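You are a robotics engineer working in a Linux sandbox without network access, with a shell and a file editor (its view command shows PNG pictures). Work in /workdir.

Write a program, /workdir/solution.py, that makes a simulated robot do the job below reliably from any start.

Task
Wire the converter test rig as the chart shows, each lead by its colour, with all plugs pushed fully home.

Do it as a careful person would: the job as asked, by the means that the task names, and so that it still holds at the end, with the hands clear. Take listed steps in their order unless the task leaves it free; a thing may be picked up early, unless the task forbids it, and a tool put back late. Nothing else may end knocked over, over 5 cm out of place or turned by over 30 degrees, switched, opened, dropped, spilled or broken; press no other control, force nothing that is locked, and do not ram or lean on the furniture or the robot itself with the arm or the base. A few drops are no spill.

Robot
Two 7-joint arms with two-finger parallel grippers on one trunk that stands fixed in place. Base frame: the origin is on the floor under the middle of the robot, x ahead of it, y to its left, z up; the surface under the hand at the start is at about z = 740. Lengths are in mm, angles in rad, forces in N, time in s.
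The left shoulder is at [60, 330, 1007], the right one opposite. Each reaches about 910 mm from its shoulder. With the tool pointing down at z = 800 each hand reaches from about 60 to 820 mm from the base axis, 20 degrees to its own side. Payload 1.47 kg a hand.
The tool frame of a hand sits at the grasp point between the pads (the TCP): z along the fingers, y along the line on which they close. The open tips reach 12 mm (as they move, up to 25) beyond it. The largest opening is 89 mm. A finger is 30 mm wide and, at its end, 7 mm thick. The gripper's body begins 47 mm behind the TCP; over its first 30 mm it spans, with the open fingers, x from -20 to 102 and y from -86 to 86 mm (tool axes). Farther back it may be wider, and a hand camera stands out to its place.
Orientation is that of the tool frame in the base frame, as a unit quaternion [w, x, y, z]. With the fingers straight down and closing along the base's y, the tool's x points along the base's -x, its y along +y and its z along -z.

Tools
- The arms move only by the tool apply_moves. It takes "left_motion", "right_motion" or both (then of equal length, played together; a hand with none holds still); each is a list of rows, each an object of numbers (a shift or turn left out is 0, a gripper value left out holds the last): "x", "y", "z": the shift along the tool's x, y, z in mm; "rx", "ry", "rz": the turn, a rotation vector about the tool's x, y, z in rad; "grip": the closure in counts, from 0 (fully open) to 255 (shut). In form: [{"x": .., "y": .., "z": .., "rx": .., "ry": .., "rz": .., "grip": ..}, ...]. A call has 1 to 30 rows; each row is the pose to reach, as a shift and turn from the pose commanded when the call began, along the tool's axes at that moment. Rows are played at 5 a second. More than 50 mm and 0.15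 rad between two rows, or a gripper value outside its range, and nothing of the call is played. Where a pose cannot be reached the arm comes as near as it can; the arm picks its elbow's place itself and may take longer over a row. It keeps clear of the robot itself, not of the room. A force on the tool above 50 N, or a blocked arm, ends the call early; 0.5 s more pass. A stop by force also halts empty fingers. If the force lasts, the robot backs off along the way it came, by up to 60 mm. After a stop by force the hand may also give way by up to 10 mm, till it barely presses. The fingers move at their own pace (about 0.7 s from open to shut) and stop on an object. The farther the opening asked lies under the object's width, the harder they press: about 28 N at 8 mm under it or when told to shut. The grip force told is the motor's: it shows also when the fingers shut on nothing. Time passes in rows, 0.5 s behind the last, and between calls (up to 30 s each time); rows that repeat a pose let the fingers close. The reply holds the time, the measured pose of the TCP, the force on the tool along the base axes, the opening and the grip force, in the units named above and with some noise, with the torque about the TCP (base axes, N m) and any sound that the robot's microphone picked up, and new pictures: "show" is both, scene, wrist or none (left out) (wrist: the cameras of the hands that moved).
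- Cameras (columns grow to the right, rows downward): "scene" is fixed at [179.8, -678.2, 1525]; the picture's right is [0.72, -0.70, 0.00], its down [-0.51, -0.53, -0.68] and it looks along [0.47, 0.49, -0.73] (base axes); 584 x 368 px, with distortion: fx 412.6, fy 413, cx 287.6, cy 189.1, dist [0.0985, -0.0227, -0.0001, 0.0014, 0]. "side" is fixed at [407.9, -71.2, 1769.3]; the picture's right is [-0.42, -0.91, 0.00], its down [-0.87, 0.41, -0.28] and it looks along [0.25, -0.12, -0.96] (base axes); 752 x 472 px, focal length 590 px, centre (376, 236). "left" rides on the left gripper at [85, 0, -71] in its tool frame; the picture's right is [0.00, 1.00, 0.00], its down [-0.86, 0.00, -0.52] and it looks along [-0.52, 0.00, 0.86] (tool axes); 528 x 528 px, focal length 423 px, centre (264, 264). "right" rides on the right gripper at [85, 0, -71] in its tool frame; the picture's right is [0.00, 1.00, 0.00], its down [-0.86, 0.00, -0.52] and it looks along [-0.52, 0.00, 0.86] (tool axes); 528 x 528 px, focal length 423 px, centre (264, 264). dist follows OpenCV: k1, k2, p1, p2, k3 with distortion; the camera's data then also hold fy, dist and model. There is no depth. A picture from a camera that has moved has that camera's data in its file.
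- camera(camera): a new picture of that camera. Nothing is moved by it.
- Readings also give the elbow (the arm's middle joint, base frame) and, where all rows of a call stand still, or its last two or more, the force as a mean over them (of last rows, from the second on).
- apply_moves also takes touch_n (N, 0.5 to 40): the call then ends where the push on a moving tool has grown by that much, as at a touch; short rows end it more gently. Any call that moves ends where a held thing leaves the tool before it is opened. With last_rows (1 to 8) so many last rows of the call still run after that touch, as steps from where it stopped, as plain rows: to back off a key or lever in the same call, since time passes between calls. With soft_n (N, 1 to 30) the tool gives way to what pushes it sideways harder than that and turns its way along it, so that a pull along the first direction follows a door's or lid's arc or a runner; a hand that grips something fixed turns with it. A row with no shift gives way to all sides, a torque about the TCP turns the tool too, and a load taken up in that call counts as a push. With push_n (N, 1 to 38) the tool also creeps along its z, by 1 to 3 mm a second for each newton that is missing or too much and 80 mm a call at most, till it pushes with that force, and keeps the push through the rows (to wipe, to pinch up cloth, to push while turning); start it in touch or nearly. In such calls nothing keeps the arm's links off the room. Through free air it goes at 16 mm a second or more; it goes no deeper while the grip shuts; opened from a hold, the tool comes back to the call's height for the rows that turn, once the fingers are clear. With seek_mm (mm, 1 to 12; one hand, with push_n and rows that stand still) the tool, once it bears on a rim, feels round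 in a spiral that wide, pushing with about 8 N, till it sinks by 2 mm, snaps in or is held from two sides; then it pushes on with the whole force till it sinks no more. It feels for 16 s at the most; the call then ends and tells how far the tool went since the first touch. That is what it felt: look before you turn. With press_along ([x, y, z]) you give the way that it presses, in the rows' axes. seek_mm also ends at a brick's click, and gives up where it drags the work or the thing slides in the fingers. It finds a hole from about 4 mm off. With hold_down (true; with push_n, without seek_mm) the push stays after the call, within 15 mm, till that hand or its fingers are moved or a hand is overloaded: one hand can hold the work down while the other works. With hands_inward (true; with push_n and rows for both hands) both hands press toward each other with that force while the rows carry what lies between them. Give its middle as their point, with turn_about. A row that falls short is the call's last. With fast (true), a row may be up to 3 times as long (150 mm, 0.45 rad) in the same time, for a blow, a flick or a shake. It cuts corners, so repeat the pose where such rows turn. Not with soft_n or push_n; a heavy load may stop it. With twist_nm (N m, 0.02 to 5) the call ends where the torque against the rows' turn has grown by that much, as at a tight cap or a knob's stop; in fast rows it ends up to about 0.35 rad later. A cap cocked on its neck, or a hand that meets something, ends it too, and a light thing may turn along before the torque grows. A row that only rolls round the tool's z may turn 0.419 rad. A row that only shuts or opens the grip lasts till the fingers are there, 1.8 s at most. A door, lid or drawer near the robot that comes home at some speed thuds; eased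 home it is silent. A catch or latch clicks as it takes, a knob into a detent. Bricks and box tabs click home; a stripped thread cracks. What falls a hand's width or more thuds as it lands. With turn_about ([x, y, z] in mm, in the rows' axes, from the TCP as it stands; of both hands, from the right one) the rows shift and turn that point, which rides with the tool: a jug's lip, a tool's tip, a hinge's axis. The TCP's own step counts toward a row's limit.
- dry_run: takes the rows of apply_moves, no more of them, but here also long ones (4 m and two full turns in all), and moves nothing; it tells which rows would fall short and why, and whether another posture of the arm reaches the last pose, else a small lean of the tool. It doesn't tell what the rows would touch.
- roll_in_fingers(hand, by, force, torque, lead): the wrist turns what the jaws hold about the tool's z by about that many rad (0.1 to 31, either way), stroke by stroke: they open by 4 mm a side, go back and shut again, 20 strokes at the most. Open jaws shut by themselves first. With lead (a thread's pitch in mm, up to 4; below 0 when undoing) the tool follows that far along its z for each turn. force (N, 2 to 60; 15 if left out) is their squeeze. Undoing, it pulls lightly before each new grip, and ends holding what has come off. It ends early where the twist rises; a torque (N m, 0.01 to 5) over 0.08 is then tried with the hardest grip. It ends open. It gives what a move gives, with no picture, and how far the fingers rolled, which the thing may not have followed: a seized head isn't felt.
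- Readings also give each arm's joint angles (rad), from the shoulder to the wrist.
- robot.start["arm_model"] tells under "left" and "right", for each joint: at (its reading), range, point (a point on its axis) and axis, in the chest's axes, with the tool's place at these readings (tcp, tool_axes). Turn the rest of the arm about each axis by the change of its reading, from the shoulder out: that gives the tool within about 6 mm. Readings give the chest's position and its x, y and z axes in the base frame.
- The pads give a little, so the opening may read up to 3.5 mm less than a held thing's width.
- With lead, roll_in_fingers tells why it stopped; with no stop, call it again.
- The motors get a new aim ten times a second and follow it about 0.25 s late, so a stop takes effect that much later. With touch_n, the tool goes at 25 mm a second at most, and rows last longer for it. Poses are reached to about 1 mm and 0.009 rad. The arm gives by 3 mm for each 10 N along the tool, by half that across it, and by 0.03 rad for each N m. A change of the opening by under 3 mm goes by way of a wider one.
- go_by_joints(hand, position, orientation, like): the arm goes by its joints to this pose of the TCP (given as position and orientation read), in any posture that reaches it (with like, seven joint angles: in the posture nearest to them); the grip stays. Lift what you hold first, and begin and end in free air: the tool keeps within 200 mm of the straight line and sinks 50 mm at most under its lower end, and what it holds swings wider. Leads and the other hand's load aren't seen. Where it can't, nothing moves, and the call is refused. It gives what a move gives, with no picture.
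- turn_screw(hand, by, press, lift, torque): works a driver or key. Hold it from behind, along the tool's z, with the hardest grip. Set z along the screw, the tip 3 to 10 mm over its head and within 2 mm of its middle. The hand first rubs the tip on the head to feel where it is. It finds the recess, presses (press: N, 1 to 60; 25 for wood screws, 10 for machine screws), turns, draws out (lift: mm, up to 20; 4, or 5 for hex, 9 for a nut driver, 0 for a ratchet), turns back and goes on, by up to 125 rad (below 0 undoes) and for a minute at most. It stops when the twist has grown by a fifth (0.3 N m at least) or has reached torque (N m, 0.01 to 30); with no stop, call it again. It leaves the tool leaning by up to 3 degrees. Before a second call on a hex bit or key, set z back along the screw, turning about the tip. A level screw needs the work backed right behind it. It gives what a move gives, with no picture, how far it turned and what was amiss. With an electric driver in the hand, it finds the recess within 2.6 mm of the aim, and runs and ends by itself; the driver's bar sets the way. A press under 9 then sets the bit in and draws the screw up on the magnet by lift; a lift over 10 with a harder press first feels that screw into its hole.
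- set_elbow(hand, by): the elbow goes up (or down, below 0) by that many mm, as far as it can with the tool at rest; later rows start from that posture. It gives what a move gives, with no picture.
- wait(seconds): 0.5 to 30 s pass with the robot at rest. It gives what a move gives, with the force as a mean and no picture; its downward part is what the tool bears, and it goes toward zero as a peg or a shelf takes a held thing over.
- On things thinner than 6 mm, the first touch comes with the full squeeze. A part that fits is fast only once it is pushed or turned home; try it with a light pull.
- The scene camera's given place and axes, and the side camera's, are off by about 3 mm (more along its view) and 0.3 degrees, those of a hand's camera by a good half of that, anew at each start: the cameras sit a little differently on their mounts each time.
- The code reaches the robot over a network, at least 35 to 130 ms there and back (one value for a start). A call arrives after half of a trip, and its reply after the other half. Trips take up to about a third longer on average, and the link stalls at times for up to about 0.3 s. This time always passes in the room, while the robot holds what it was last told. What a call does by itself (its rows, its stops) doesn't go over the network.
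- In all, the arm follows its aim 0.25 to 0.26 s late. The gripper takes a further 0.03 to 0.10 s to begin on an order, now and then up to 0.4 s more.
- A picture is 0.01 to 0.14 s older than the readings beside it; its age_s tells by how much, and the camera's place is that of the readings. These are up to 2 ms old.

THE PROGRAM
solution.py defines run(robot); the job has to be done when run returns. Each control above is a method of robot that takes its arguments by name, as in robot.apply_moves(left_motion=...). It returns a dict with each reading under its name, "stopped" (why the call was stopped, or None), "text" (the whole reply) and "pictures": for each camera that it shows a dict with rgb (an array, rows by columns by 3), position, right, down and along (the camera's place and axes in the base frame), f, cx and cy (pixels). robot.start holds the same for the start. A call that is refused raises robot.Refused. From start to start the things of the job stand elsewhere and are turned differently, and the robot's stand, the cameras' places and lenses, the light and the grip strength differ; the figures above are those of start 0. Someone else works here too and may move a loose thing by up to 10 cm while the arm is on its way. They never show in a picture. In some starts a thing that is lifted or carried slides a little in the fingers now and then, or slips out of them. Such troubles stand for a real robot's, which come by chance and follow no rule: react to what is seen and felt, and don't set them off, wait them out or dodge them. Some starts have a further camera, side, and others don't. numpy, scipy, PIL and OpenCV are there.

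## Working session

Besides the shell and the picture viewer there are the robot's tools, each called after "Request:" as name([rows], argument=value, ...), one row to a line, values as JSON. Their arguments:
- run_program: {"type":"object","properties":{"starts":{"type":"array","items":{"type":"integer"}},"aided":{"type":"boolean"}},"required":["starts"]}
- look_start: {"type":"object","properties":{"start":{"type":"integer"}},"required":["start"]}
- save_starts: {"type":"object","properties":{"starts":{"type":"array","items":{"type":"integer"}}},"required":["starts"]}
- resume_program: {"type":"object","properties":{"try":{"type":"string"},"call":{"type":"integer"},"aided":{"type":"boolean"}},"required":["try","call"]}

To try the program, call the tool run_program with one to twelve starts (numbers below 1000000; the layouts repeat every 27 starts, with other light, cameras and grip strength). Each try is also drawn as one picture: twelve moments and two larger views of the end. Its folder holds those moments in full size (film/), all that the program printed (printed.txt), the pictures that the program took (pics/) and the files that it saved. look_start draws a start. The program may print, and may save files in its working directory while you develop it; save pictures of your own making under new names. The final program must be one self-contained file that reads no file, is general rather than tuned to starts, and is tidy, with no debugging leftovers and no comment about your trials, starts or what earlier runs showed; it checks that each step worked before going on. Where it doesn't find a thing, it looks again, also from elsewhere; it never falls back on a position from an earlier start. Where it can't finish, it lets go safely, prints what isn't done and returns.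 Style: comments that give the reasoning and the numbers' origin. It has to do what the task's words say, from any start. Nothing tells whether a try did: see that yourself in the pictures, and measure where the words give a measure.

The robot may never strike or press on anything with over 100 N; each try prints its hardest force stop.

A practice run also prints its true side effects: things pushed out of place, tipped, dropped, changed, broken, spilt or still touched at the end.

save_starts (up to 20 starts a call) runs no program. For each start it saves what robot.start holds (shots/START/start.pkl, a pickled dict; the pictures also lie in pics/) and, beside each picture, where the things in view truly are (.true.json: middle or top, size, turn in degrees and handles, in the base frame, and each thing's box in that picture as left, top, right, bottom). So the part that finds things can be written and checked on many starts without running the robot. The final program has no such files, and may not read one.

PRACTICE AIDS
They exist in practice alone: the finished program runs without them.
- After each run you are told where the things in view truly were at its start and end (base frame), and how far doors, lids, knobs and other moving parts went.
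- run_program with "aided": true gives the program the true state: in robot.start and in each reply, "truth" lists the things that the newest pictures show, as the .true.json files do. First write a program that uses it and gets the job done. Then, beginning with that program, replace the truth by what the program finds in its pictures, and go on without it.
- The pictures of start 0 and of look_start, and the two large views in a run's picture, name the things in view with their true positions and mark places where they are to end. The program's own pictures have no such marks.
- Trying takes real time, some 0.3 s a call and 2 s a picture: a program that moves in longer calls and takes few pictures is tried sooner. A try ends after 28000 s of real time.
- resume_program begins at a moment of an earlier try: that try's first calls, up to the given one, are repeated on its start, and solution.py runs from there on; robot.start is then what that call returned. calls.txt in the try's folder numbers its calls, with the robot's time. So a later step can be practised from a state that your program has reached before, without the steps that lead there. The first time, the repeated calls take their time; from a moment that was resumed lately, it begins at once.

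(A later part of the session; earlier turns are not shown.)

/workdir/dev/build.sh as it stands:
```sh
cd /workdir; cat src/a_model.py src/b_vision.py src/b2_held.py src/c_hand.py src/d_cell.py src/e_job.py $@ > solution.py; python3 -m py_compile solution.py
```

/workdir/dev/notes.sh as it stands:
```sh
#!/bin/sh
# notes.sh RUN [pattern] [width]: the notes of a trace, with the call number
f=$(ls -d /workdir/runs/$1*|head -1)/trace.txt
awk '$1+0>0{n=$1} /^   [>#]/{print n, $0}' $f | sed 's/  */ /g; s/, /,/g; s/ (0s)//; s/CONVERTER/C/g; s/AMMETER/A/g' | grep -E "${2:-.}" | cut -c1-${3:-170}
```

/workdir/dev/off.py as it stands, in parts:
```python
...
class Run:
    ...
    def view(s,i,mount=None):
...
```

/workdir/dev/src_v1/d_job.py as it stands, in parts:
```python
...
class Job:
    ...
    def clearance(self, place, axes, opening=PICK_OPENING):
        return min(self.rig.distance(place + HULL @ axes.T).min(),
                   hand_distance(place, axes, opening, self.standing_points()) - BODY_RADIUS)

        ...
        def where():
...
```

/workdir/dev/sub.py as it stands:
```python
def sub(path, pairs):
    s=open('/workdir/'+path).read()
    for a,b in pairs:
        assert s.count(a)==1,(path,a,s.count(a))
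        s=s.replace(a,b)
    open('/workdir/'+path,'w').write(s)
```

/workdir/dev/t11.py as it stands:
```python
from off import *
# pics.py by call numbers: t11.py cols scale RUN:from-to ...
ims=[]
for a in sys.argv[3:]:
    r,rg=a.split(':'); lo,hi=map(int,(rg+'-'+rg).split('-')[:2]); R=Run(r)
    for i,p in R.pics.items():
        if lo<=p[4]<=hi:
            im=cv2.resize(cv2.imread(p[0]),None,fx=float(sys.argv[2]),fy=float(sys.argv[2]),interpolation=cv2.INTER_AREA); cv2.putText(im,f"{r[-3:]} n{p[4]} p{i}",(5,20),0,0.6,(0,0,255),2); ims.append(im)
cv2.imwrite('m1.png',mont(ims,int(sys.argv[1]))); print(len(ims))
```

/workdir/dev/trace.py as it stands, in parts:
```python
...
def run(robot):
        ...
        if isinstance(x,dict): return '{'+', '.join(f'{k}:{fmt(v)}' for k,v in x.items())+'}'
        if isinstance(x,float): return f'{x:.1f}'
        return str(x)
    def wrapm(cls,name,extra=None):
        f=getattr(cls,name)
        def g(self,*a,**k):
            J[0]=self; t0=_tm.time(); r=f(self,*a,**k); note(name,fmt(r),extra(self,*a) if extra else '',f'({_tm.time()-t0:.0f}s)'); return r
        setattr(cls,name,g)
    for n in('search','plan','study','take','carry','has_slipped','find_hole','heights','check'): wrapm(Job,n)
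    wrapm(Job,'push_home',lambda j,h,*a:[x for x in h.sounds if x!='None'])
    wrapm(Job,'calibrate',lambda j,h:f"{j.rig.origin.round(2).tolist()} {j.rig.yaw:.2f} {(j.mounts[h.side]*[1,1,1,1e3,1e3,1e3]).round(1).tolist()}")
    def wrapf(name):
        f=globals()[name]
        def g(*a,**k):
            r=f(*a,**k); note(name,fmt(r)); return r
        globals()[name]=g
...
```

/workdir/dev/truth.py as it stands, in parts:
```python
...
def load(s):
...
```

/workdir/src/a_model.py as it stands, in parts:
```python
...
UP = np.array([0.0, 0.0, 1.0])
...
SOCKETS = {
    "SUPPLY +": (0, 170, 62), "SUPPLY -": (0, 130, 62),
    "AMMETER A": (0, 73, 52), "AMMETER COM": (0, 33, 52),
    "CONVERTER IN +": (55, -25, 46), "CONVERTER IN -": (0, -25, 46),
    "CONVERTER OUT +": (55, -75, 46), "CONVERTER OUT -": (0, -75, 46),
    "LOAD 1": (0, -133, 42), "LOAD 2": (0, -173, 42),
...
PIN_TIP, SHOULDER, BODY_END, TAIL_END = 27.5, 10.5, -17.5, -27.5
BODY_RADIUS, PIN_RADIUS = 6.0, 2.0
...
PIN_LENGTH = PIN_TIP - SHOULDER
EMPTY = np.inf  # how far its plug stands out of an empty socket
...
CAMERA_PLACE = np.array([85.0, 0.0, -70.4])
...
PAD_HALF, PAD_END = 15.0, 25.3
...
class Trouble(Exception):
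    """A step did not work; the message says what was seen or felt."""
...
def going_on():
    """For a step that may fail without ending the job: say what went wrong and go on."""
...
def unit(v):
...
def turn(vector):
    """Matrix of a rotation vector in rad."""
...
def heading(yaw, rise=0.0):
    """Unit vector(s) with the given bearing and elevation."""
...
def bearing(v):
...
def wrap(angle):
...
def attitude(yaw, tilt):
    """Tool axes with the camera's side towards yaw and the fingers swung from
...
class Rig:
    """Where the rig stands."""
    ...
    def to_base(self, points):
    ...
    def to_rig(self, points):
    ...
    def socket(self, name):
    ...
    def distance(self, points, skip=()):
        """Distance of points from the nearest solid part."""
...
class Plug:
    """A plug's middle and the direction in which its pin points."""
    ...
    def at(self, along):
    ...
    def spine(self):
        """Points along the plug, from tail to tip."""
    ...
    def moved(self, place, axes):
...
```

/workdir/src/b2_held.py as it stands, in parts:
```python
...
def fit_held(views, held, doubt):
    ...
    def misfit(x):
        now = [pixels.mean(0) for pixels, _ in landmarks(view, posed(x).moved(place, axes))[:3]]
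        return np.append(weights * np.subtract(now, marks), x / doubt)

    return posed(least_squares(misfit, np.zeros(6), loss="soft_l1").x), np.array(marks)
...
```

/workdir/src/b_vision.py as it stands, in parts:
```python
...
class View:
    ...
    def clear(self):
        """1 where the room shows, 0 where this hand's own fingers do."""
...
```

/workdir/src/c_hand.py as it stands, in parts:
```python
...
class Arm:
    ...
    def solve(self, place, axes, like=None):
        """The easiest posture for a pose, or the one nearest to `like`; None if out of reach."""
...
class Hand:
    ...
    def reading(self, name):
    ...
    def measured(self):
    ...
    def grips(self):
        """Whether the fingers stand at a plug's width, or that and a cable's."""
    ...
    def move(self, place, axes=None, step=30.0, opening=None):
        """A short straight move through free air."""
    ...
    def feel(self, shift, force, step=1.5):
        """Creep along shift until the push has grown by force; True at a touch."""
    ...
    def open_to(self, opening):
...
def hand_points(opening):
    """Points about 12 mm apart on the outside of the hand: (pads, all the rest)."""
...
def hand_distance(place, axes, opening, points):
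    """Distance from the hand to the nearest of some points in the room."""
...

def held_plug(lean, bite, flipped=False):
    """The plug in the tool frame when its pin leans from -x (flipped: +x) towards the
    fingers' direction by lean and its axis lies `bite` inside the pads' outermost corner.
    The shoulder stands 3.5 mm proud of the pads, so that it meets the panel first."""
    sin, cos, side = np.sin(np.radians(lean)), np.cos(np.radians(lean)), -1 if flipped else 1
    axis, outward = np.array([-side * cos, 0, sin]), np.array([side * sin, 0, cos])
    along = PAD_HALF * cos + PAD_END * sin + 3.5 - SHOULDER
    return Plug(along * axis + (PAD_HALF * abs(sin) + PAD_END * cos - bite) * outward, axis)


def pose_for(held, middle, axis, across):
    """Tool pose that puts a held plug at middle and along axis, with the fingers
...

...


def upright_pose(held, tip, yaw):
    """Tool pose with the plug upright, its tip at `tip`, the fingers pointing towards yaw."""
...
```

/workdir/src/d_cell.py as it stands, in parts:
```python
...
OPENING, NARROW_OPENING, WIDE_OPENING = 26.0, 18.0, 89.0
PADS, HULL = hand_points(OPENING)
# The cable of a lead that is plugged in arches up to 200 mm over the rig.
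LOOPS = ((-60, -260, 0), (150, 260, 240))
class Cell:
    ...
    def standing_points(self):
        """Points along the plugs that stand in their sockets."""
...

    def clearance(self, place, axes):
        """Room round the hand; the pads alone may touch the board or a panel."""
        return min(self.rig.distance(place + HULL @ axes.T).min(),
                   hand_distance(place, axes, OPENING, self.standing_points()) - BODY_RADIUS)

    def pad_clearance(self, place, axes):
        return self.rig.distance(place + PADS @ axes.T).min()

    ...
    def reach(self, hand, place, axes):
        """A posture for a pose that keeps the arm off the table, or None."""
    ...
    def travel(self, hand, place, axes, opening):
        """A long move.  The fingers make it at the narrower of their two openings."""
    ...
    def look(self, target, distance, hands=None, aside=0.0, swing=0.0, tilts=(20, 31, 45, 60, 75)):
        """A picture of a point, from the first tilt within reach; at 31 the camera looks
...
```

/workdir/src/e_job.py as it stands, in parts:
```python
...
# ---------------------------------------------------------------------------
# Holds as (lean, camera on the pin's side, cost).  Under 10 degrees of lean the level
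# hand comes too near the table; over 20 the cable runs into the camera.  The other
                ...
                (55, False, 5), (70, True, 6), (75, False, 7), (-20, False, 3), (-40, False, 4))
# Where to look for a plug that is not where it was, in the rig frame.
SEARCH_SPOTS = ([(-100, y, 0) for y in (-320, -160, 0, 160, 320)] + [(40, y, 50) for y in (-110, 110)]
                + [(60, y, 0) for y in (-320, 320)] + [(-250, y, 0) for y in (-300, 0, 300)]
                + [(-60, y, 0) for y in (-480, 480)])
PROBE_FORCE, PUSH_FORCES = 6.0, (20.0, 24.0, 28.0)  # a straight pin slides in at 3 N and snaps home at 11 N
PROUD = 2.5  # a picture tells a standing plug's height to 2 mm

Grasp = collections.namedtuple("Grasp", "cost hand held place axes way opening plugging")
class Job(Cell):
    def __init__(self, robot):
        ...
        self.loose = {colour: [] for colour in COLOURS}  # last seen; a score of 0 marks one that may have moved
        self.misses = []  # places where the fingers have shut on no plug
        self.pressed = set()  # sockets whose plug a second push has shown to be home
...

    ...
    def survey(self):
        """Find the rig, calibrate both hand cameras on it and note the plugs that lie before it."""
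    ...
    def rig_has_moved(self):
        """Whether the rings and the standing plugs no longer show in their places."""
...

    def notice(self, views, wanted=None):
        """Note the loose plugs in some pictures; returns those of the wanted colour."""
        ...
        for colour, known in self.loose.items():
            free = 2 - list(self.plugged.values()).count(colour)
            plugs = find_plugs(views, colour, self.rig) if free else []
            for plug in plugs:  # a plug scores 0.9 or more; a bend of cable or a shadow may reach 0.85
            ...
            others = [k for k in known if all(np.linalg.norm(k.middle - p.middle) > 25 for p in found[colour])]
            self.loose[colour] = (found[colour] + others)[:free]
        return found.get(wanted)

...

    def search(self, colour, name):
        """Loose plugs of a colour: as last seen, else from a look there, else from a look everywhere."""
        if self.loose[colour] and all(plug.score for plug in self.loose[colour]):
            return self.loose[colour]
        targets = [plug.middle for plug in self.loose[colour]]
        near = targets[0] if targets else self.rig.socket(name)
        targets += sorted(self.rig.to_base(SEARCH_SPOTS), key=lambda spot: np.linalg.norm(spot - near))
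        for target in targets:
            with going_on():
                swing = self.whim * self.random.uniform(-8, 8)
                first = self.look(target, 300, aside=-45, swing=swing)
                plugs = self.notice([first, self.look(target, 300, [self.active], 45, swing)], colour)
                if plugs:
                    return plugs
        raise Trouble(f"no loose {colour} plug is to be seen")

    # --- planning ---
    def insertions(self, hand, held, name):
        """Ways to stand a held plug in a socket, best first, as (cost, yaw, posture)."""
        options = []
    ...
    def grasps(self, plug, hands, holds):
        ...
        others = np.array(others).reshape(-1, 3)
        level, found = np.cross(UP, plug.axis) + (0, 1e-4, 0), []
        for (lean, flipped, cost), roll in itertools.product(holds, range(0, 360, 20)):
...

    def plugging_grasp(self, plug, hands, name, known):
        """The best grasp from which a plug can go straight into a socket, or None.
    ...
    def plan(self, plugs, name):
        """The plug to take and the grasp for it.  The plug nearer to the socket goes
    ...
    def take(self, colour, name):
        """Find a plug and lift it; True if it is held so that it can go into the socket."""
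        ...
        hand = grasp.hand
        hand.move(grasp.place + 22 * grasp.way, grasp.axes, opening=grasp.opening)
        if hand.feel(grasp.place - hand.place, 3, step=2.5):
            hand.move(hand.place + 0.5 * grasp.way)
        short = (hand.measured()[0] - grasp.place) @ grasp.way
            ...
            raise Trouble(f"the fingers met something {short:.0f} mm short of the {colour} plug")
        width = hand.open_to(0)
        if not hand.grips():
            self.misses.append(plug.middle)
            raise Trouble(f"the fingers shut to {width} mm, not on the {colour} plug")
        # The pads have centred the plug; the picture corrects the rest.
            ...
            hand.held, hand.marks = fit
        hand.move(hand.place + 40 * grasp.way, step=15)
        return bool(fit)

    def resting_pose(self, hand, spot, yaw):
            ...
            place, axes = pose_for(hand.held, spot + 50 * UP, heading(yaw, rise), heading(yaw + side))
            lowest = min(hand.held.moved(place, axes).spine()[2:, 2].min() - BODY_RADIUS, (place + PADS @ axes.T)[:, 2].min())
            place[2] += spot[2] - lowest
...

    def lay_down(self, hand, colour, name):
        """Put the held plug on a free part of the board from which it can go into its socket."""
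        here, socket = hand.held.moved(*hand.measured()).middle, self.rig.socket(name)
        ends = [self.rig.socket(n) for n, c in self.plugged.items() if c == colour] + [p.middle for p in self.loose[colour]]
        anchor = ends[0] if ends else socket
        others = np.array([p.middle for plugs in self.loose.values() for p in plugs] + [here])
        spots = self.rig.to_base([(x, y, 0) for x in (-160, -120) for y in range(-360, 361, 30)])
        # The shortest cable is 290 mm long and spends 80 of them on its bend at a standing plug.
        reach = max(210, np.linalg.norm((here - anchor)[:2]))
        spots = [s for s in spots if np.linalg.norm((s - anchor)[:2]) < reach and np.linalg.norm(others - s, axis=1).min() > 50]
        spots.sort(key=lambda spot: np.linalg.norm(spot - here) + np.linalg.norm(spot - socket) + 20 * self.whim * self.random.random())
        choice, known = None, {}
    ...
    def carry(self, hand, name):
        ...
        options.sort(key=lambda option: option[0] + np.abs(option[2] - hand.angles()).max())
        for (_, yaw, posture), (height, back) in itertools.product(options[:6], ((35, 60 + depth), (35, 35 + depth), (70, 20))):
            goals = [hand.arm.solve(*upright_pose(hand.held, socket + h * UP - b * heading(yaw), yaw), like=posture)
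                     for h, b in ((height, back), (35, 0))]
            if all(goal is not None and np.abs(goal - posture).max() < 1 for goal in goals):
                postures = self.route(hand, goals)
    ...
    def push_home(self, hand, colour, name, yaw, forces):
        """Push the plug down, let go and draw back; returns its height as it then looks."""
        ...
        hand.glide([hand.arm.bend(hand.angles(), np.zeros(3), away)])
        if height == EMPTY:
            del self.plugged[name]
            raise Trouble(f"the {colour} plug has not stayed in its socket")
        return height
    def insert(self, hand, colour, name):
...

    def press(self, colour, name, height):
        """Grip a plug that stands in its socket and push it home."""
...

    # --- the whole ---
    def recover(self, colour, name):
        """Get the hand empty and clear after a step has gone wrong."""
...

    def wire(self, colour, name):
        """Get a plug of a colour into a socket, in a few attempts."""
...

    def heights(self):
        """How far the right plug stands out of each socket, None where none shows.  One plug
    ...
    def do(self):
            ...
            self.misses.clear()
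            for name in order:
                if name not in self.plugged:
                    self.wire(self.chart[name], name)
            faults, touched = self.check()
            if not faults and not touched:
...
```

```bash
cd /workdir/dev && cat > t19.py <<'E'
# crops of held-plug pictures: t19.py RUN call call ...
from off import *
R=Run(sys.argv[1]); ims=[]
for c in sys.argv[2:]:
    i=[i for i in R.pics if R.pics[i][4]==int(c)][0]
    v=R.view(i); im=v.rgb.astype(np.uint8)[:,:,::-1][270:440,205:325]
    im=cv2.resize(np.ascontiguousarray(im),None,fx=2.2,fy=2.2,interpolation=cv2.INTER_CUBIC)
    cv2.putText(im,c,(4,18),0,0.6,(0,0,255),2); ims.append(im)
while len(ims)%4: ims.append(ims[0]*0)
cv2.imwrite('m1.png',np.vstack([np.hstack(ims[k:k+4]) for k in range(0,len(ims),4)]))
E
python3 t19.py 014_start16 50 58 62 65 96 102 104 106 129 135 139 142
```

```text
(no output)
```

View /workdir/dev/m1.png

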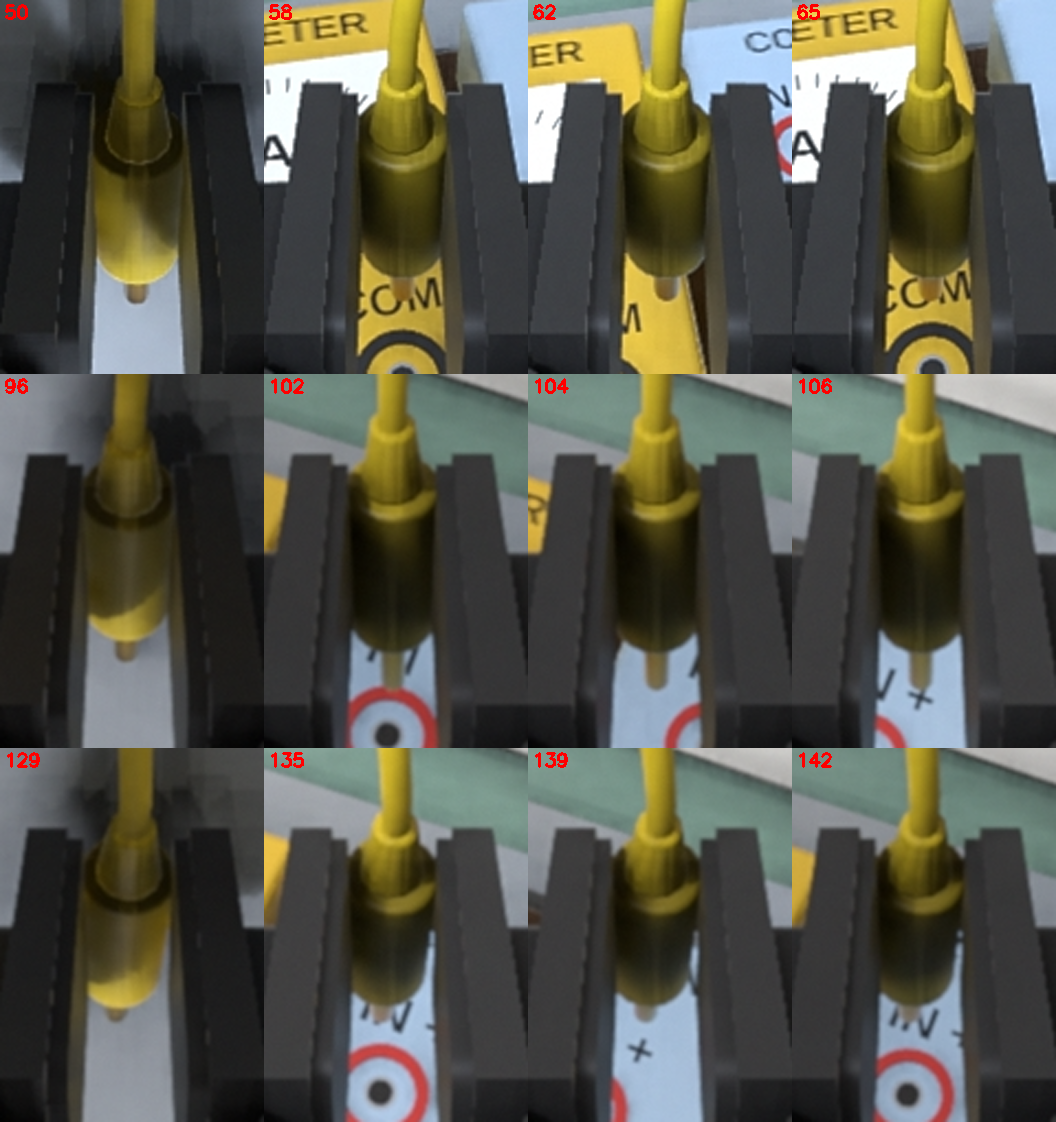

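```bash
cd /workdir/dev && python3 t11.py 2 0.9 014_start16:156-165 014_start16:169 && cd .. && for r in 012_start4 012_start6 011_start17 010_start17 010_start0; do echo == $r; dev/notes.sh $r 'fit_held|slid|left the tool|has_slipped True' 150 | grep -B3 -A1 -E 'slid|left the tool' | grep -v has_slipped; done | head -70
```

```text
5
== 012_start4
44 > fit_held [held[-7.4 -0.2 24.9] lean15.0/-0.00,[[264.4,388.3],[263.3,313.6],[263.7,398.8]]]
52 > fit_held [held[-16.1 -0.2 33.9] lean8.4/0.01,[[263.8,387.8],[264.0,313.4],[265.1,403.4]]]
78 > fit_held [held[-7.1 -0.2 26.5] lean15.2/-0.02,[[260.8,384.9],[260.9,313.0],[259.1,395.2]]]
81 # C IN +: the right hand did not arrive: stopped (right hand): the held thing left the tool; the commanded pose is now the measured one.
96 > fit_held [held[-7.7 -0.2 25.6] lean15.0/0.00,[[261.6,388.6],[259.7,315.8],[260.7,398.5]]]
103 > fit_held [held[-6.5 -0.4 24.5] lean16.0/-0.00,[[260.3,387.8],[259.4,316.8],[260.4,397.5]]]
119 > fit_held [held[-7.1 -0.3 26.1] lean15.4/0.01,[[260.8,385.5],[259.2,315.0],[261.9,396.0]]]
121 # LOAD 1: the right hand did not arrive: stopped (right hand): the held thing left the tool; the commanded pose is now the measured one.
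136 > fit_held [held[-7.6 -0.4 26.1] lean15.0/0.02,[[261.1,386.9],[258.4,315.8],[262.0,397.5]]]
--
276 > fit_held [held[-8.5 -0.3 26.1] lean15.6/-0.01,[[263.2,387.3],[264.1,315.6],[262.7,397.7]]]
284 > fit_held [held[-8.9 -0.4 29.3] lean19.3/0.00,[[263.5,379.1],[263.0,313.8],[263.8,387.1]]]
284 # The red plug has slid in the fingers.
288 > fit_held [held[-8.6 -0.3 29.1] lean19.3/-0.00,[[263.5,379.1],[263.3,313.6],[263.8,387.1]]]
291 > fit_held [held[-22.6 -0.4 43.8] lean8.9/0.01,[[263.6,379.2],[263.1,314.1],[264.5,394.3]]]
311 > fit_held [held[-7.3 -0.4 26.1] lean14.8/-0.00,[[260.3,386.1],[259.7,314.8],[260.4,397.0]]]
314 # LOAD 2: the right hand did not arrive: stopped (right hand): the held thing left the tool; the commanded pose is now the measured one.
329 > fit_held [held[-7.9 -0.2 25.7] lean14.9/0.00,[[261.1,388.1],[260.2,318.2],[261.7,399.1]]]
337 > fit_held [held[-7.7 -0.3 26.8] lean13.9/0.01,[[261.1,385.7],[259.5,313.1],[261.8,397.2]]]
337 # The blue plug has slid in the fingers.
341 > fit_held [held[-7.7 -0.3 26.9] lean13.9/0.01,[[260.8,385.7],[259.5,313.1],[262.0,397.2]]]
== 012_start6
75 > fit_held [held[-7.7 -0.8 26.5] lean15.8/0.01,[[266.5,386.7],[264.4,312.0],[265.8,397.0]]]
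82 > fit_held [held[-5.6 -1. 24.5] lean16.8/0.00,[[264.8,386.3],[265.2,311.1],[265.0,396.0]]]
82 # The yellow plug has slid in the fingers.
86 > fit_held [held[-5.9 -1. 24.7] lean16.8/-0.00,[[264.3,386.3],[265.4,311.3],[265.0,396.0]]]
--
167 > fit_held [held[-7. -0.1 26. ] lean15.9/0.01,[[263.7,392.9],[261.2,321.3],[264.3,403.1]]]
175 > fit_held [held[-7.2 0.2 27.1] lean15.8/-0.02,[[263.4,391.1],[264.4,318.7],[262.7,401.2]]]
175 # The black plug has slid in the fingers.
179 > fit_held [held[-7.2 0.2 27.1] lean15.8/-0.02,[[263.4,391.1],[264.4,318.7],[262.7,401.2]]]
--
297 > fit_held [held[-8.4 -0.7 26.9] lean15.9/0.01,[[265.5,386.8],[265.6,313.9],[266.6,397.3]]]
305 > fit_held [held[-7.1 -0.7 26.8] lean11.7/0.01,[[266.4,386.0],[264.7,304.5],[266.0,400.0]]]
305 # The blue plug has slid in the fingers.
309 > fit_held [held[-7.3 -0.7 27. ] lean11.7/0.01,[[266.4,386.0],[265.0,304.8],[266.0,400.0]]]
312 # LOAD 2: the right hand did not arrive: stopped (right hand): the held thing left the tool; the commanded pose is now the measured one.
327 > fit_held None
== 011_start17
100 > fit_held [held[-8.2 -0.2 25.6] lean15.2/0.00,[[264.2,389.9],[263.9,319.0],[264.1,400.2]]]
107 > fit_held [held[-7.2 -0.1 24.7] lean15.2/0.01,[[264.4,390.0],[264.5,317.5],[264.9,400.0]]]
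107 # The green plug has slid in the fingers.
111 > fit_held [held[-9. -0.2 26.5] lean14.0/0.01,[[263.9,390.0],[264.3,317.5],[264.4,401.0]]]
--
291 > fit_held [held[-9. -0.2 25.7] lean15.4/0.01,[[264.2,391.2],[263.9,321.4],[264.3,401.2]]]
298 > fit_held [held[-7.6 -0.1 24.4] lean15.7/0.00,[[264.2,391.4],[264.4,319.9],[264.2,400.9]]]
298 # The blue plug has slid in the fingers.
302 > fit_held [held[-7.4 -0.1 24.2] lean15.7/0.00,[[264.2,391.4],[264.4,319.6],[264.2,400.9]]]
== 010_start17
== 010_start0
```

View /workdir/dev/m1.png

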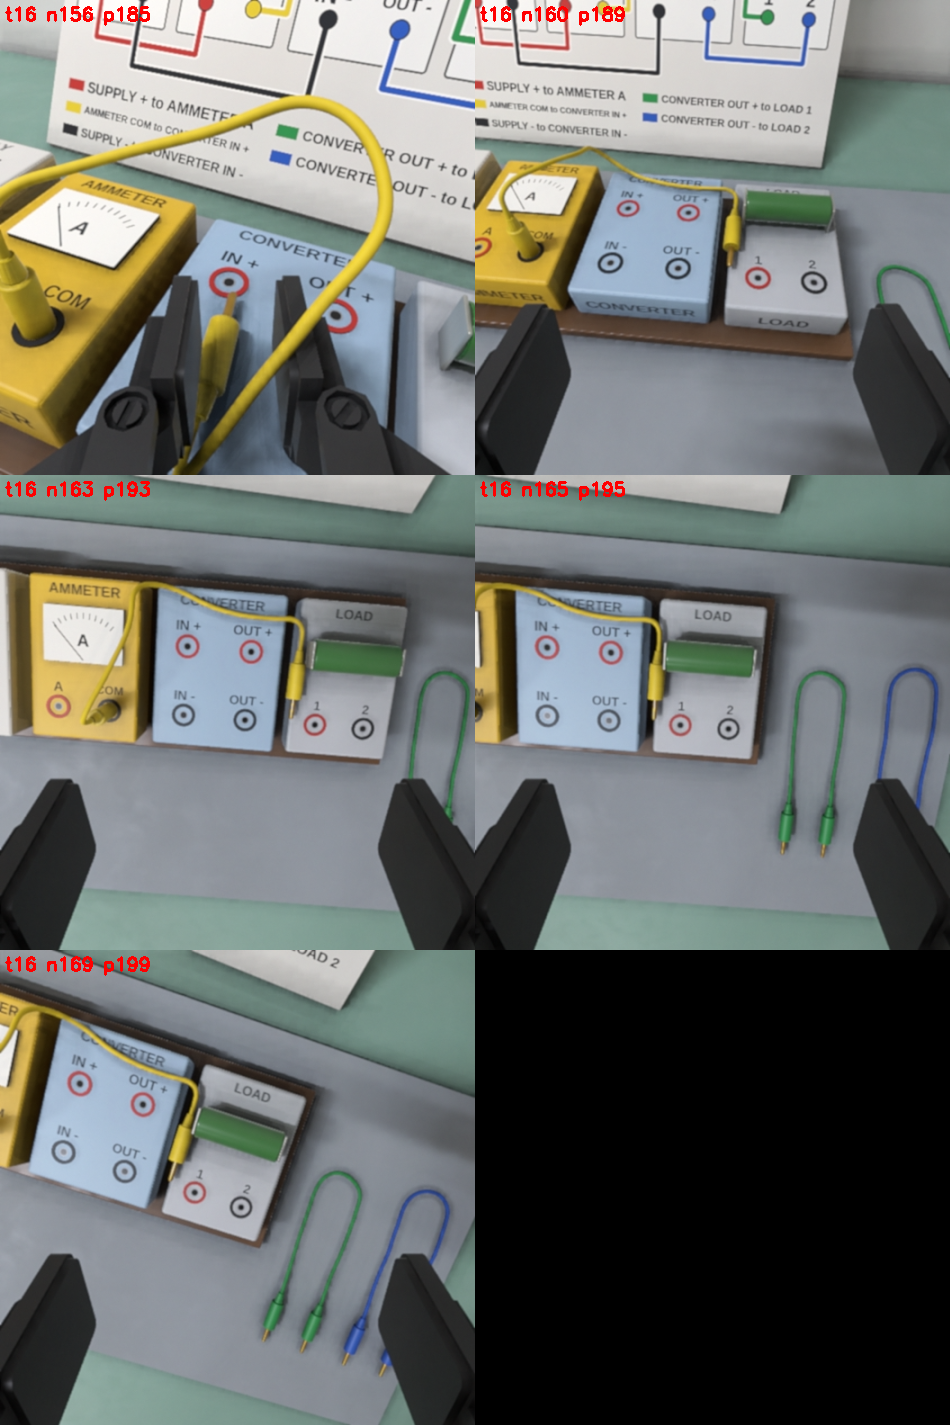

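```bash
cd /workdir && for r in runs/012_* runs/014_*; do grep -A0 -E '> feel (2|6)' $r/trace.txt | awk -v r=$r '{l[NR]=$0} END{for(i=1;i<=NR;i++) if(l[i] ~ /feel 20/ && l[i] !~ /snap/ || (l[i] ~ /feel 6/ && l[i] ~ /, -?[0-6]\.[0-9]\]/)) print r, l[i-1], "|", l[i], "|", l[i+1]}'; done | sed 's/runs\///; s/  */ /g; s/> feel//g; s/True//g; s/CONVERTER/C/g; s/AMMETER/A/g;s/, /,/g' | cut -c1-170
cd dev && cat > t20.py <<'E'
# coverage of grasps for plugs that lie on the rig
from off import *
import types,time
R=Run('014_start16'); st=dict(R.start); st['pictures']={}
job=Job(types.SimpleNamespace(start=st)); 
order=['AMMETER COM','CONVERTER IN +','LOAD 1','CONVERTER OUT +','SUPPLY -','CONVERTER IN -','SUPPLY +','AMMETER A','LOAD 2','CONVERTER OUT -']
rnd=np.random.default_rng(1); bad=[]; n=0; t=time.time()
def sample():
    while True:
        job.rig=Rig([rnd.uniform(650,725),rnd.uniform(-290,-130),748],rnd.uniform(-6,5))
        k=rnd.integers(10); job.plugged={s:'x' for s in order[:k]}
        m=np.add(SOCKETS[order[k]],np.append(rnd.normal(0,35,2),0)); yaw=rnd.uniform(-180,180)
        best=None
        for rise in (0,-6,6,-12,12,-20,20,-30,30):
            for z in np.arange(80,5,-0.5):
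                p=Plug(job.rig.to_base([m[0],m[1],z]),heading(yaw,rise)); sp=p.spine()
                rad=np.where(np.linspace(-27.5,27.5,12)>11,2,np.where(np.linspace(-27.5,27.5,12)<-18,3,6))
                if (job.rig.distance(sp)-rad).min()<0: break
            if best is None or z<best[0]-0.6: best=(z,p)
        p=best[1]; p.middle[2]+=0.5
        if best[0]>74 or np.linalg.norm(p.spine()[:,None]-job.standing_points(),axis=2).min(initial=99)<12: continue
        p.score=.95; return p,order[k]
N=int(sys.argv[1]); kinds=collections.Counter()
for i in range(N):
    p,name=sample()
    try:
        g=job.plan([p],name)[1]; kinds['plug' if g.plugging else 'move']+=1
    except Trouble: kinds['none']+=1; bad.append((len(job.plugged),job.rig.to_rig(p.middle).round().tolist(),round(wrap(bearing(p.axis)-job.rig.yaw)),round(np.degrees(np.arcsin(p.axis[2])))))
print(kinds,f'{(time.time()-t)/N:.1f}s each'); print(bad)
E
timeout 560 python3 t20.py 120
```

```text
012_start11 -- |  20.0  LOAD 1 [2.8,0.9,-14.0] | --
012_start14 -- |  20.0  A COM [2.9,0.3,-16.0] | --
012_start3 -- |  20.0  A COM [-0.4,0.4,-17.7] | --
012_start6 -- |  20.0  C IN + [1.9,2.0,-9.9] | --
012_start6 -- |  20.0  SUPPLY - [2.3,-0.7,-11.7] | --
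012_start6 -- |  20.0  C IN - [1.9,-0.9,-11.3] | --
012_start6 -- |  20.0  SUPPLY + [1.8,-1.8,-12.0] | --
012_start6 -- |  20.0  A A [2.1,0.2,-13.0] | --
014_start10 -- |  20.0  A COM [4.2,-0.6,-13.1] | --
014_start15 -- |  20.0  A COM [1.1,-1.5,-15.8] | --
014_start15 -- |  20.0  LOAD 1 [2.0,0.2,-20.3] | --
014_start15 -- |  20.0  LOAD 2 [1.9,0.1,-20.5] | --
014_start16 -- |  20.0  C IN + [5.0,2.0,-9.9] | --
014_start16 -- |  6.0  C IN - [1.0,-1.3,-1.4] | --
014_start18 -- |  6.0  SUPPLY + [0.0,2.2,-0.7] | --
014_start18 -- |  20.0  SUPPLY + [1.8,0.4,-16.4] | --
014_start8 -- |  20.0  LOAD 2 [2.1,-0.4,-17.7] | --
014_start8 -- |  20.0  C OUT - [1.6,-0.8,-19.9] | --
Counter({'plug': 72, 'none': 27, 'move': 21}) 0.3s each
[(9, [1.0, -56.0, 52.0], -56, 0), (1, [90.0, -120.0, 48.0], 82, 0), (3, [51.0, -1.0, 54.0], 49, 0), (8, [-53.0, -112.0, 6.0], -88, 0), (7, [-39.0, 35.0, 18.0], -103, 0), (9, [-0.0, -44.0, 52.0], 9, 0), (9, [23.0, -6.0, 54.0], 89, 0), (3, [86.0, -115.0, 48.0], 105, 0), (7, [-62.0, 37.0, 6.0], 88, 0), (7, [-6.0, 56.0, 58.0], -159, 0), (7, [15.0, 104.0, 68.0], -162, 0), (4, [25.0, 87.0, 58.0], 17, 0), (5, [32.0, -21.0, 52.0], -85, 0), (7, [11.0, 61.0, 58.0], -6, 0), (8, [2.0, -212.0, 15.0], 20, 20), (2, [25.0, -148.0, 48.0], -84, 0), (6, [15.0, 139.0, 68.0], -48, 0), (5, [-6.0, 3.0, 51.0], 9, -6), (3, [89.0, -29.0, 52.0], 125, 0), (6, [-40.0, 179.0, 18.0], 88, 0), (7, [-14.0, 110.0, 68.0], -61, 0), (9, [32.0, -30.0, 52.0], 96, 0), (8, [-3.0, -235.0, 6.0], -36, 0), (1, [107.0, -36.0, 44.0], 61, -30), (4, [-37.0, 149.0, 18.0], -97, 0), (8, [14.0, -125.0, 48.0], 130, 0), (1, [116.0, 19.0, 14.0], -104, 20)]
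```

```bash
cd /workdir/dev && python3 - <<'E'
from sub import sub
sub('src/b2_held.py',[
('''        return np.append(weights * np.subtract(now, marks), x / doubt)
''','''        # A picture hardly tells depth: 1 px of error would pass for 2 mm of it.  So that is held fast.
        return np.r_[(weights * np.subtract(now, marks)).ravel(), x / doubt, 2 * x[:3] @ unit(held.middle - CAMERA_PLACE)]
''')])
sub('src/c_hand.py',[
('''def held_plug(lean, bite, flipped=False):
    """The plug in the tool frame when its pin leans from -x (flipped: +x) towards the
    fingers' direction by lean and its axis lies `bite` inside the pads' outermost corner.
    The shoulder stands 3.5 mm proud of the pads, so that it meets the panel first."""
''','''def held_plug(lean, bite, flipped=False, slide=0.0):
    """The plug in the tool frame when its pin leans from -x (flipped: +x) towards the
    fingers' direction by lean and its axis lies `bite` inside the pads' outermost corner.
    Unless the pads slide towards the pin, the shoulder stands 3.5 mm proud of them, so
    that it meets the panel first."""
'''),
('''+ 3.5 - SHOULDER
''','''+ 3.5 - slide - SHOULDER
'''),
('''def pose_for(held,''','''def is_pinched(held):
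    """Whether the pads reach past the axis somewhere along the plug's body."""
    x, _, z = held.spine()[2:8].T
    return np.minimum(PAD_HALF - np.abs(x), PAD_END - z).max() > 0.8


def pose_for(held,'''),
])
sub('src/d_cell.py',[
('''PADS, HULL = hand_points(OPENING)
''','''PADS, HULL = ({opening: hand_points(opening)[k] for opening in (OPENING, NARROW_OPENING)} for k in (0, 1))
'''),
('''    def clearance(self, place, axes):''','''    def clearance(self, place, axes, opening=OPENING):'''),
('''place + HULL @ axes.T''','''place + HULL[opening] @ axes.T'''),
('''hand_distance(place, axes, OPENING, self.standing_points())''','''hand_distance(place, axes, opening, self.standing_points())'''),
('''    def pad_clearance(self, place, axes):
        return self.rig.distance(place + PADS @ axes.T).min()''','''    def pad_clearance(self, place, axes, opening=OPENING):
        return self.rig.distance(place + PADS[opening] @ axes.T).min()'''),
])
s=open('/workdir/src/e_job.py').read()
def cut(a,b):
    i=s.index(a); return s[i:s.index(b,i)]
sub('src/e_job.py',[
(cut('# Holds as (lean','# Where to look'),'''# Holds as (lean, camera on the pin's side, slide, cost).  Under 10 degrees of lean the
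# level hand comes too near the table; over 20 the cable runs into the camera.  The
# other holds only serve to move a plug to where one of the first can be had.
PLUGGING_HOLDS = ((15, False, 0, 0), (10, False, 0, 1), (20, False, 0, 2))
MOVING_HOLDS = tuple((lean, flipped, slide, cost + abs(slide) / 4) for slide in (0, -10, -19, 10, 22)
                     for lean, flipped, cost in ((15, False, 0), (0, False, 1), (0, True, 2), (20, True, 2),
                                                 (35, False, 3), (45, True, 4), (55, False, 5), (70, True, 6),
                                                 (75, False, 7), (-20, False, 3), (-40, False, 4)))
# The deepest bite leaves the pads 0.7 mm over the board; the last two are too slight for plugging.
BITES = (5.3, 4.0, 2.7, 1.6)
'''),
('''            free = 2 - list(self.plugged.values()).count(colour)
''','''            free = 2 - len(self.sockets_of(colour))
'''),
('''            self.loose[colour] = (found[colour] + others)[:free]
''','''            self.loose[colour] = (found[colour] + sorted(others, key=lambda p: -p.score))[:free]
'''),
('''    def notice(self, views, wanted=None):''','''    # --- finding plugs ---
    def sockets_of(self, colour):
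        return [name for name in self.plugged if self.plugged[name] == colour]

    def notice(self, views, wanted=None):'''),
(cut('    def search(self','    # --- planning'),'''    def search(self, colour, name):
        """Loose plugs of a colour: as last seen, else from a look there, else from a look
        everywhere.  One is enough, unless the last try at taking one has failed."""
        enough = 2 - len(self.sockets_of(colour)) if self.failed_takes else 1
        targets = [plug.middle for plug in self.loose[colour]]
        near = targets[0] if targets else self.rig.socket(name)
        for target in targets + sorted(self.rig.to_base(SEARCH_SPOTS), key=lambda spot: np.linalg.norm(spot - near)):
            if sum(plug.score > 0 for plug in self.loose[colour]) >= enough:
                break
            with going_on():
                swing = self.whim * self.random.uniform(-8, 8)
                first = self.look(target, 300, aside=-45, swing=swing)
                self.notice([first, self.look(target, 300, [self.active], 45, swing)], colour)
        plugs = [plug for plug in self.loose[colour] if plug.score > 0]
        if not plugs:
            raise Trouble(f"no loose {colour} plug is to be seen")
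        return plugs

'''),
(cut('        level, found = np.cross','    def plugging_grasp'),'''        level, plugging, found = np.cross(UP, plug.axis) + (0, 1e-4, 0), holds is PLUGGING_HOLDS, []
        for (lean, flipped, slide, cost), roll, opening in itertools.product(holds, range(0, 360, 20), PADS):
            for bite in BITES[:2] if plugging else BITES:
                held = held_plug(lean, bite, flipped, slide)
                place, axes = pose_for(held, plug.middle, plug.axis, turn(plug.axis * np.radians(roll)) @ level)
                if axes[2, 2] < 0.1 and is_pinched(held) and self.pad_clearance(place, axes, opening) > -0.5:
                    break
            else:
                continue
            room = self.clearance(place, axes, opening)
            if room < (3 if plugging else 1):
                continue
            # The way out leads square off the plug and upward, in the plane of the pads.
            way = 0.5 * UP - unit(axes[:, 2] - plug.axis * (plug.axis @ axes[:, 2]))
            way = unit(way - axes[:, 1] * (way @ axes[:, 1]))
            crowd = 3 * max(0, BODY_RADIUS + 2 - hand_distance(place, axes, opening, others)) + (opening < OPENING)
            total = cost + crowd + 10 * abs(axes[2, 1]) + 2 * (BITES[0] - bite) + max(0, 8 - room)
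            found += [Grasp(total + 2 * (hand is not self.active) + self.whim * self.random.random(),
                            hand, held, place, axes, way, opening, plugging) for hand in hands]
        return sorted(found, key=lambda grasp: grasp.cost)

    def in_reach(self, grasp):
        """Whether the way to a grasp is free and the arm can go it."""
        return (all(self.clearance(grasp.place + out * grasp.way, grasp.axes, grasp.opening) > 0 for out in (12, 25, 45))
                and all(self.reach(grasp.hand, grasp.place + out * grasp.way, grasp.axes) is not None for out in (0, 80)))

'''),
('''        hand.move(grasp.place + 22 * grasp.way, grasp.axes, opening=grasp.opening)
        if hand.feel(grasp.place - hand.place, 3, step=2.5):
''','''        # Near the rig the fingers feel their way from farther off, past standing plugs and cables.
        out = 22 if self.rig.distance(plug.middle, skip=("table", "board")) > 30 else 60
        hand.move(grasp.place + out * grasp.way, grasp.axes, opening=grasp.opening)
        if hand.feel(grasp.place - hand.place, 3 + self.failed_takes, step=2.5):
'''),
('''        hand.move(hand.place + 40 * grasp.way, step=15)
''','''        hand.move(hand.place + max(out, 40) * grasp.way, step=15)
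'''),
('''(place + PADS @ axes.T)''','''(place + PADS[OPENING] @ axes.T)'''),
('''    def lay_down(self, hand, colour, name):
        """Put the held plug on a free part of the board from which it can go into its socket."""
''','''    def lay_down(self, hand, colour, name, away=50):
        """Put the held plug on a free part of the board from which it can go into its
        socket, at least so far away from where it is now."""
'''),
('''        ends = [self.rig.socket(n) for n, c in self.plugged.items() if c == colour] + [p.middle for p in self.loose[colour]]
''','''        ends = [self.rig.socket(n) for n in self.sockets_of(colour)] + [p.middle for p in self.loose[colour]]
'''),
('''        others = np.array([p.middle for plugs in self.loose.values() for p in plugs] + [here])
''','''        others = [p.middle for plugs in self.loose.values() for p in plugs]
'''),
('''        spots = [s for s in spots if np.linalg.norm((s - anchor)[:2]) < reach and np.linalg.norm(others - s, axis=1).min() > 50]
''','''        spots = [s for s in spots if np.linalg.norm((s - anchor)[:2]) < reach and np.linalg.norm((s - here)[:2]) > away
                 and all(np.linalg.norm(s - other) > 50 for other in others)]
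'''),
('''        for (_, yaw, posture), (height, back) in itertools.product(options[:6], ((35, 60 + depth), (35, 35 + depth), (70, 20))):
            goals = [hand.arm.solve(*upright_pose(hand.held, socket + h * UP - b * heading(yaw), yaw), like=posture)
                     for h, b in ((height, back), (35, 0))]
''','''        # Ways in, each by its corner as (height, distance before the socket).  A plug that is nearly there needs none.
        ways = [[(35, 60 + depth)], [(35, 35 + depth)], [(70, 20)]]
        if np.linalg.norm(hand.held.moved(*hand.measured()).at(PIN_TIP) - socket - 35 * UP) < 25:
            ways.insert(0, [])
        for (_, yaw, posture), way in itertools.product(options[:6], ways):
            goals = [hand.arm.solve(*upright_pose(hand.held, socket + height * UP - back * heading(yaw), yaw), like=posture)
                     for height, back in way + [(35, 0)]]
'''),
('''                hand.open_to(0)
            hand.feel(-(14 + force)''','''                hand.open_to(0)
                if not hand.grips():
                    break
            hand.feel(-(14 + force)'''),
('''        if height == EMPTY:
            del self.plugged[name]
''','''        if height == EMPTY or hand.reading("width") < BODY_RADIUS:
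            del self.plugged[name]
'''),
(cut('    def press(self','    # --- the whole'),'''    def grip_standing(self, name, height):
        """Grip a plug that stands in its socket: (hand, hold, yaw of the fingers)."""
        held = held_plug(15, BITES[0], slide=-2)  # a higher grip makes sure that the pads stay off the panel
        colour = self.plugged.pop(name)  # the plug is no obstacle to its own grip
        options = [(cost, yaw, hand) for hand in self.hands.values() for cost, yaw, _ in self.insertions(hand, held, name)]
        self.plugged[name] = colour
        if not options:
            raise Trouble(f"no hand gets at the plug in {name}")
        _, yaw, hand = min(options, key=lambda option: option[0] + 2 * (option[2] is not self.active))
        place, axes = upright_pose(held, self.rig.socket(name) + (max(height or 0, 0) - PIN_LENGTH) * UP, yaw)
        self.travel(hand, place - 55 * axes[:, 2], axes, OPENING)
        hand.feel(place - hand.place, 4, step=4)
        hand.sounds.clear()
        hand.open_to(0)
        if not hand.grips():
            del self.plugged[name]
            raise Trouble(f"no plug stands in {name}")
        return hand, held, yaw

    def press(self, colour, name, height):
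        """Give a standing plug another push."""
        hand, _, yaw = self.grip_standing(name, height)
        height = self.push_home(hand, colour, name, yaw, PUSH_FORCES[1:])
        if (height or 0) > PROUD:
            raise Trouble(f"the plug in {name} still stands {height} mm proud")
        self.pressed.add(name)

    def hoist(self, colour, name):
        """Free a plug that cannot be seen or taken: pull the lead's other plug out of the
        socket `name`, lift the whole lead off the rig and lay it out along the board."""
        hand, held, _ = self.grip_standing(name, 0)
        if hand.feel(55 * UP, PUSH_FORCES[-1], step=3) or not hand.grips():
            raise Trouble(f"the plug does not come out of {name}")
        del self.plugged[name]
        hand.held = held
        # 440 mm up, the longest lead hangs clear of the standing plugs.
        foot = self.rig.to_base((-130, -np.sign(SOCKETS[name][1]) * 60, 0))
        for spot in (self.rig.to_base((-20, SOCKETS[name][1], 0)), foot):
            self.travel(hand, spot + 440 * UP, attitude(bearing(spot - hand.arm.shoulder), 60), OPENING)
        self.loose[colour] = [Plug(foot, -UP)]
        self.lay_down(hand, colour, name, away=150)

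'''),
(cut('    def wire(self','    def heights'),'''    def wire(self, name):
        """One attempt at getting the right plug into a socket."""
        colour = self.chart[name]
        try:
            if self.failed_takes >= 3 and self.sockets_of(colour):
                print(f"Lifting the {colour} lead clear.")
                self.failed_takes = 0
                self.hoist(colour, self.sockets_of(colour)[0])
                return
            try:
                ready = self.take(colour, name)
            except Trouble:
                self.failed_takes += 1
                raise
            self.failed_takes = 0
            if ready:
                self.insert(self.active, colour, name)
                print(f"The {colour} plug is in {name}.")
            else:
                print(f"Moving the {colour} plug to a better place.")
                self.lay_down(self.active, colour, name)
        except Trouble as trouble:
            print(f"{name}: {trouble}.")
            self.recover(colour, name)

'''),
('''            for name in order:
                if name not in self.plugged:
                    self.wire(self.chart[name], name)
''','''            attempts = dict.fromkeys(order, 0)
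            while name := next((n for n in order if n not in self.plugged and attempts[n] < ATTEMPTS), None):
                self.whim, self.failed_takes = min(attempts[name], 3), min(attempts[name], self.failed_takes)
                if attempts[name] % 4 == 3 and self.rig_has_moved():
                    print("The rig is not where it was.")
                    self.survey()
                self.wire(name)
                attempts[name] += 1
'''),
('''PROUD = 2.5''','''ATTEMPTS = 10  # for each socket in each round
PROUD = 2.5'''),
('''        self.misses = []''','''        self.failed_takes = 0  # in a row
        self.misses = []'''),
])
E
cd ..; sh dev/build.sh dev/trace.py; cd dev; timeout 560 python3 t20.py 120
python3 - <<'E'
import json,glob,numpy as np
d=json.load(open(glob.glob('/workdir/shots/3/**/*scene*.true.json',recursive=True)[0]))
t=d if isinstance(d,list) else d.get('things',d)
for x in t:
    if 'lead' in x['name']: print({k:v for k,v in x.items() if k not in('box','corners')}.__repr__()[:260])
E
```

```text
Counter({'plug': 75, 'move': 37, 'none': 8}) 0.8s each
[(1, [90.0, -120.0, 48.0], 82, 0), (8, [-53.0, -112.0, 6.0], -88, 0), (3, [86.0, -115.0, 48.0], 105, 0), (2, [25.0, -148.0, 48.0], -84, 0), (6, [15.0, 139.0, 68.0], -48, 0), (4, [-37.0, 149.0, 18.0], -97, 0), (8, [14.0, -125.0, 48.0], 130, 0), (1, [116.0, 19.0, 14.0], -104, 20)]
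{'name': 'red patch lead', 'centre': [569.0, -27.0, 751.0], 'top_z': 754.0}
{'name': 'yellow patch lead', 'centre': [483.0, -282.0, 751.0], 'top_z': 754.0}
{'name': 'black patch lead', 'centre': [559.0, 58.0, 750.0], 'top_z': 754.0}
{'name': 'green patch lead', 'centre': [629.0, -543.0, 751.0], 'top_z': 754.0}
{'name': 'blue patch lead', 'centre': [644.0, -627.0, 751.0], 'top_z': 754.0}
```

```bash
cd /workdir/dev && python3 - <<'E'
from sub import sub
sub('src/e_job.py',[
('''                hand.open_to(0)
                if not hand.grips():
                    break
            hand.feel(-(14 + force) * UP, force, step=2)  # the level hand gives by 1 mm for each newton
            hand.open_to(OPENING - 2)
            if "snap" in hand.sounds:
                break
''','''                hand.open_to(0)
            lost = not hand.grips()
            if not lost:
                hand.feel(-(14 + force) * UP, force, step=2)  # the level hand gives by 1 mm for each newton
            hand.open_to(OPENING - 2)
            if lost or "snap" in hand.sounds:
                break
'''),
('''        if height == EMPTY or hand.reading("width") < BODY_RADIUS:''','''        if lost or height == EMPTY:'''),
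])
E
cat > stress.py <<'E'
# ---- dev: practise recovery by opening the fingers over the rig ----
_carry=Job.carry
def _dropping_carry(self,hand,name):
    if not hasattr(self,'_rnd'):
        self._rnd=np.random.default_rng(int(abs(self.rig.origin[1])*100)); self._done=set()
    yaw=_carry(self,hand,name)
    if name not in self._done:
        self._done.add(name)
        if self._rnd.random()<0.6:
            back=self._rnd.choice([0,0,25,50])
            if back: hand.move(hand.place-back*heading(yaw))
            hand.open_to(20); hand.open_to(20)
            raise Trouble(f'PRACTICE RELEASE {back}')
    return yaw
Job.carry=_dropping_carry
E
cat > hoist.py <<'E'
# ---- dev: practise the hoist on every lead ----
_carry=Job.carry
def _dropping_carry(self,hand,name):
    if not hasattr(self,'_done'): self._done=set()
    yaw=_carry(self,hand,name)
    if name not in self._done and self.sockets_of(self.chart[name]):
        self._done.add(name)
        hand.open_to(20); hand.open_to(20); self._hoist=True
        raise Trouble('PRACTICE RELEASE')
    return yaw
Job.carry=_dropping_carry
_wire=Job.wire
def _hw(self,name):
    if getattr(self,'_hoist',False): self._hoist=False; self.failed_takes=3
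    _wire(self,name)
Job.wire=_hw
E
cd ..; sed -i "s/for n in('search',/for n in('hoist','search',/" dev/trace.py; sh dev/build.sh dev/trace.py dev/hoist.py
```

```text
(no output)
```

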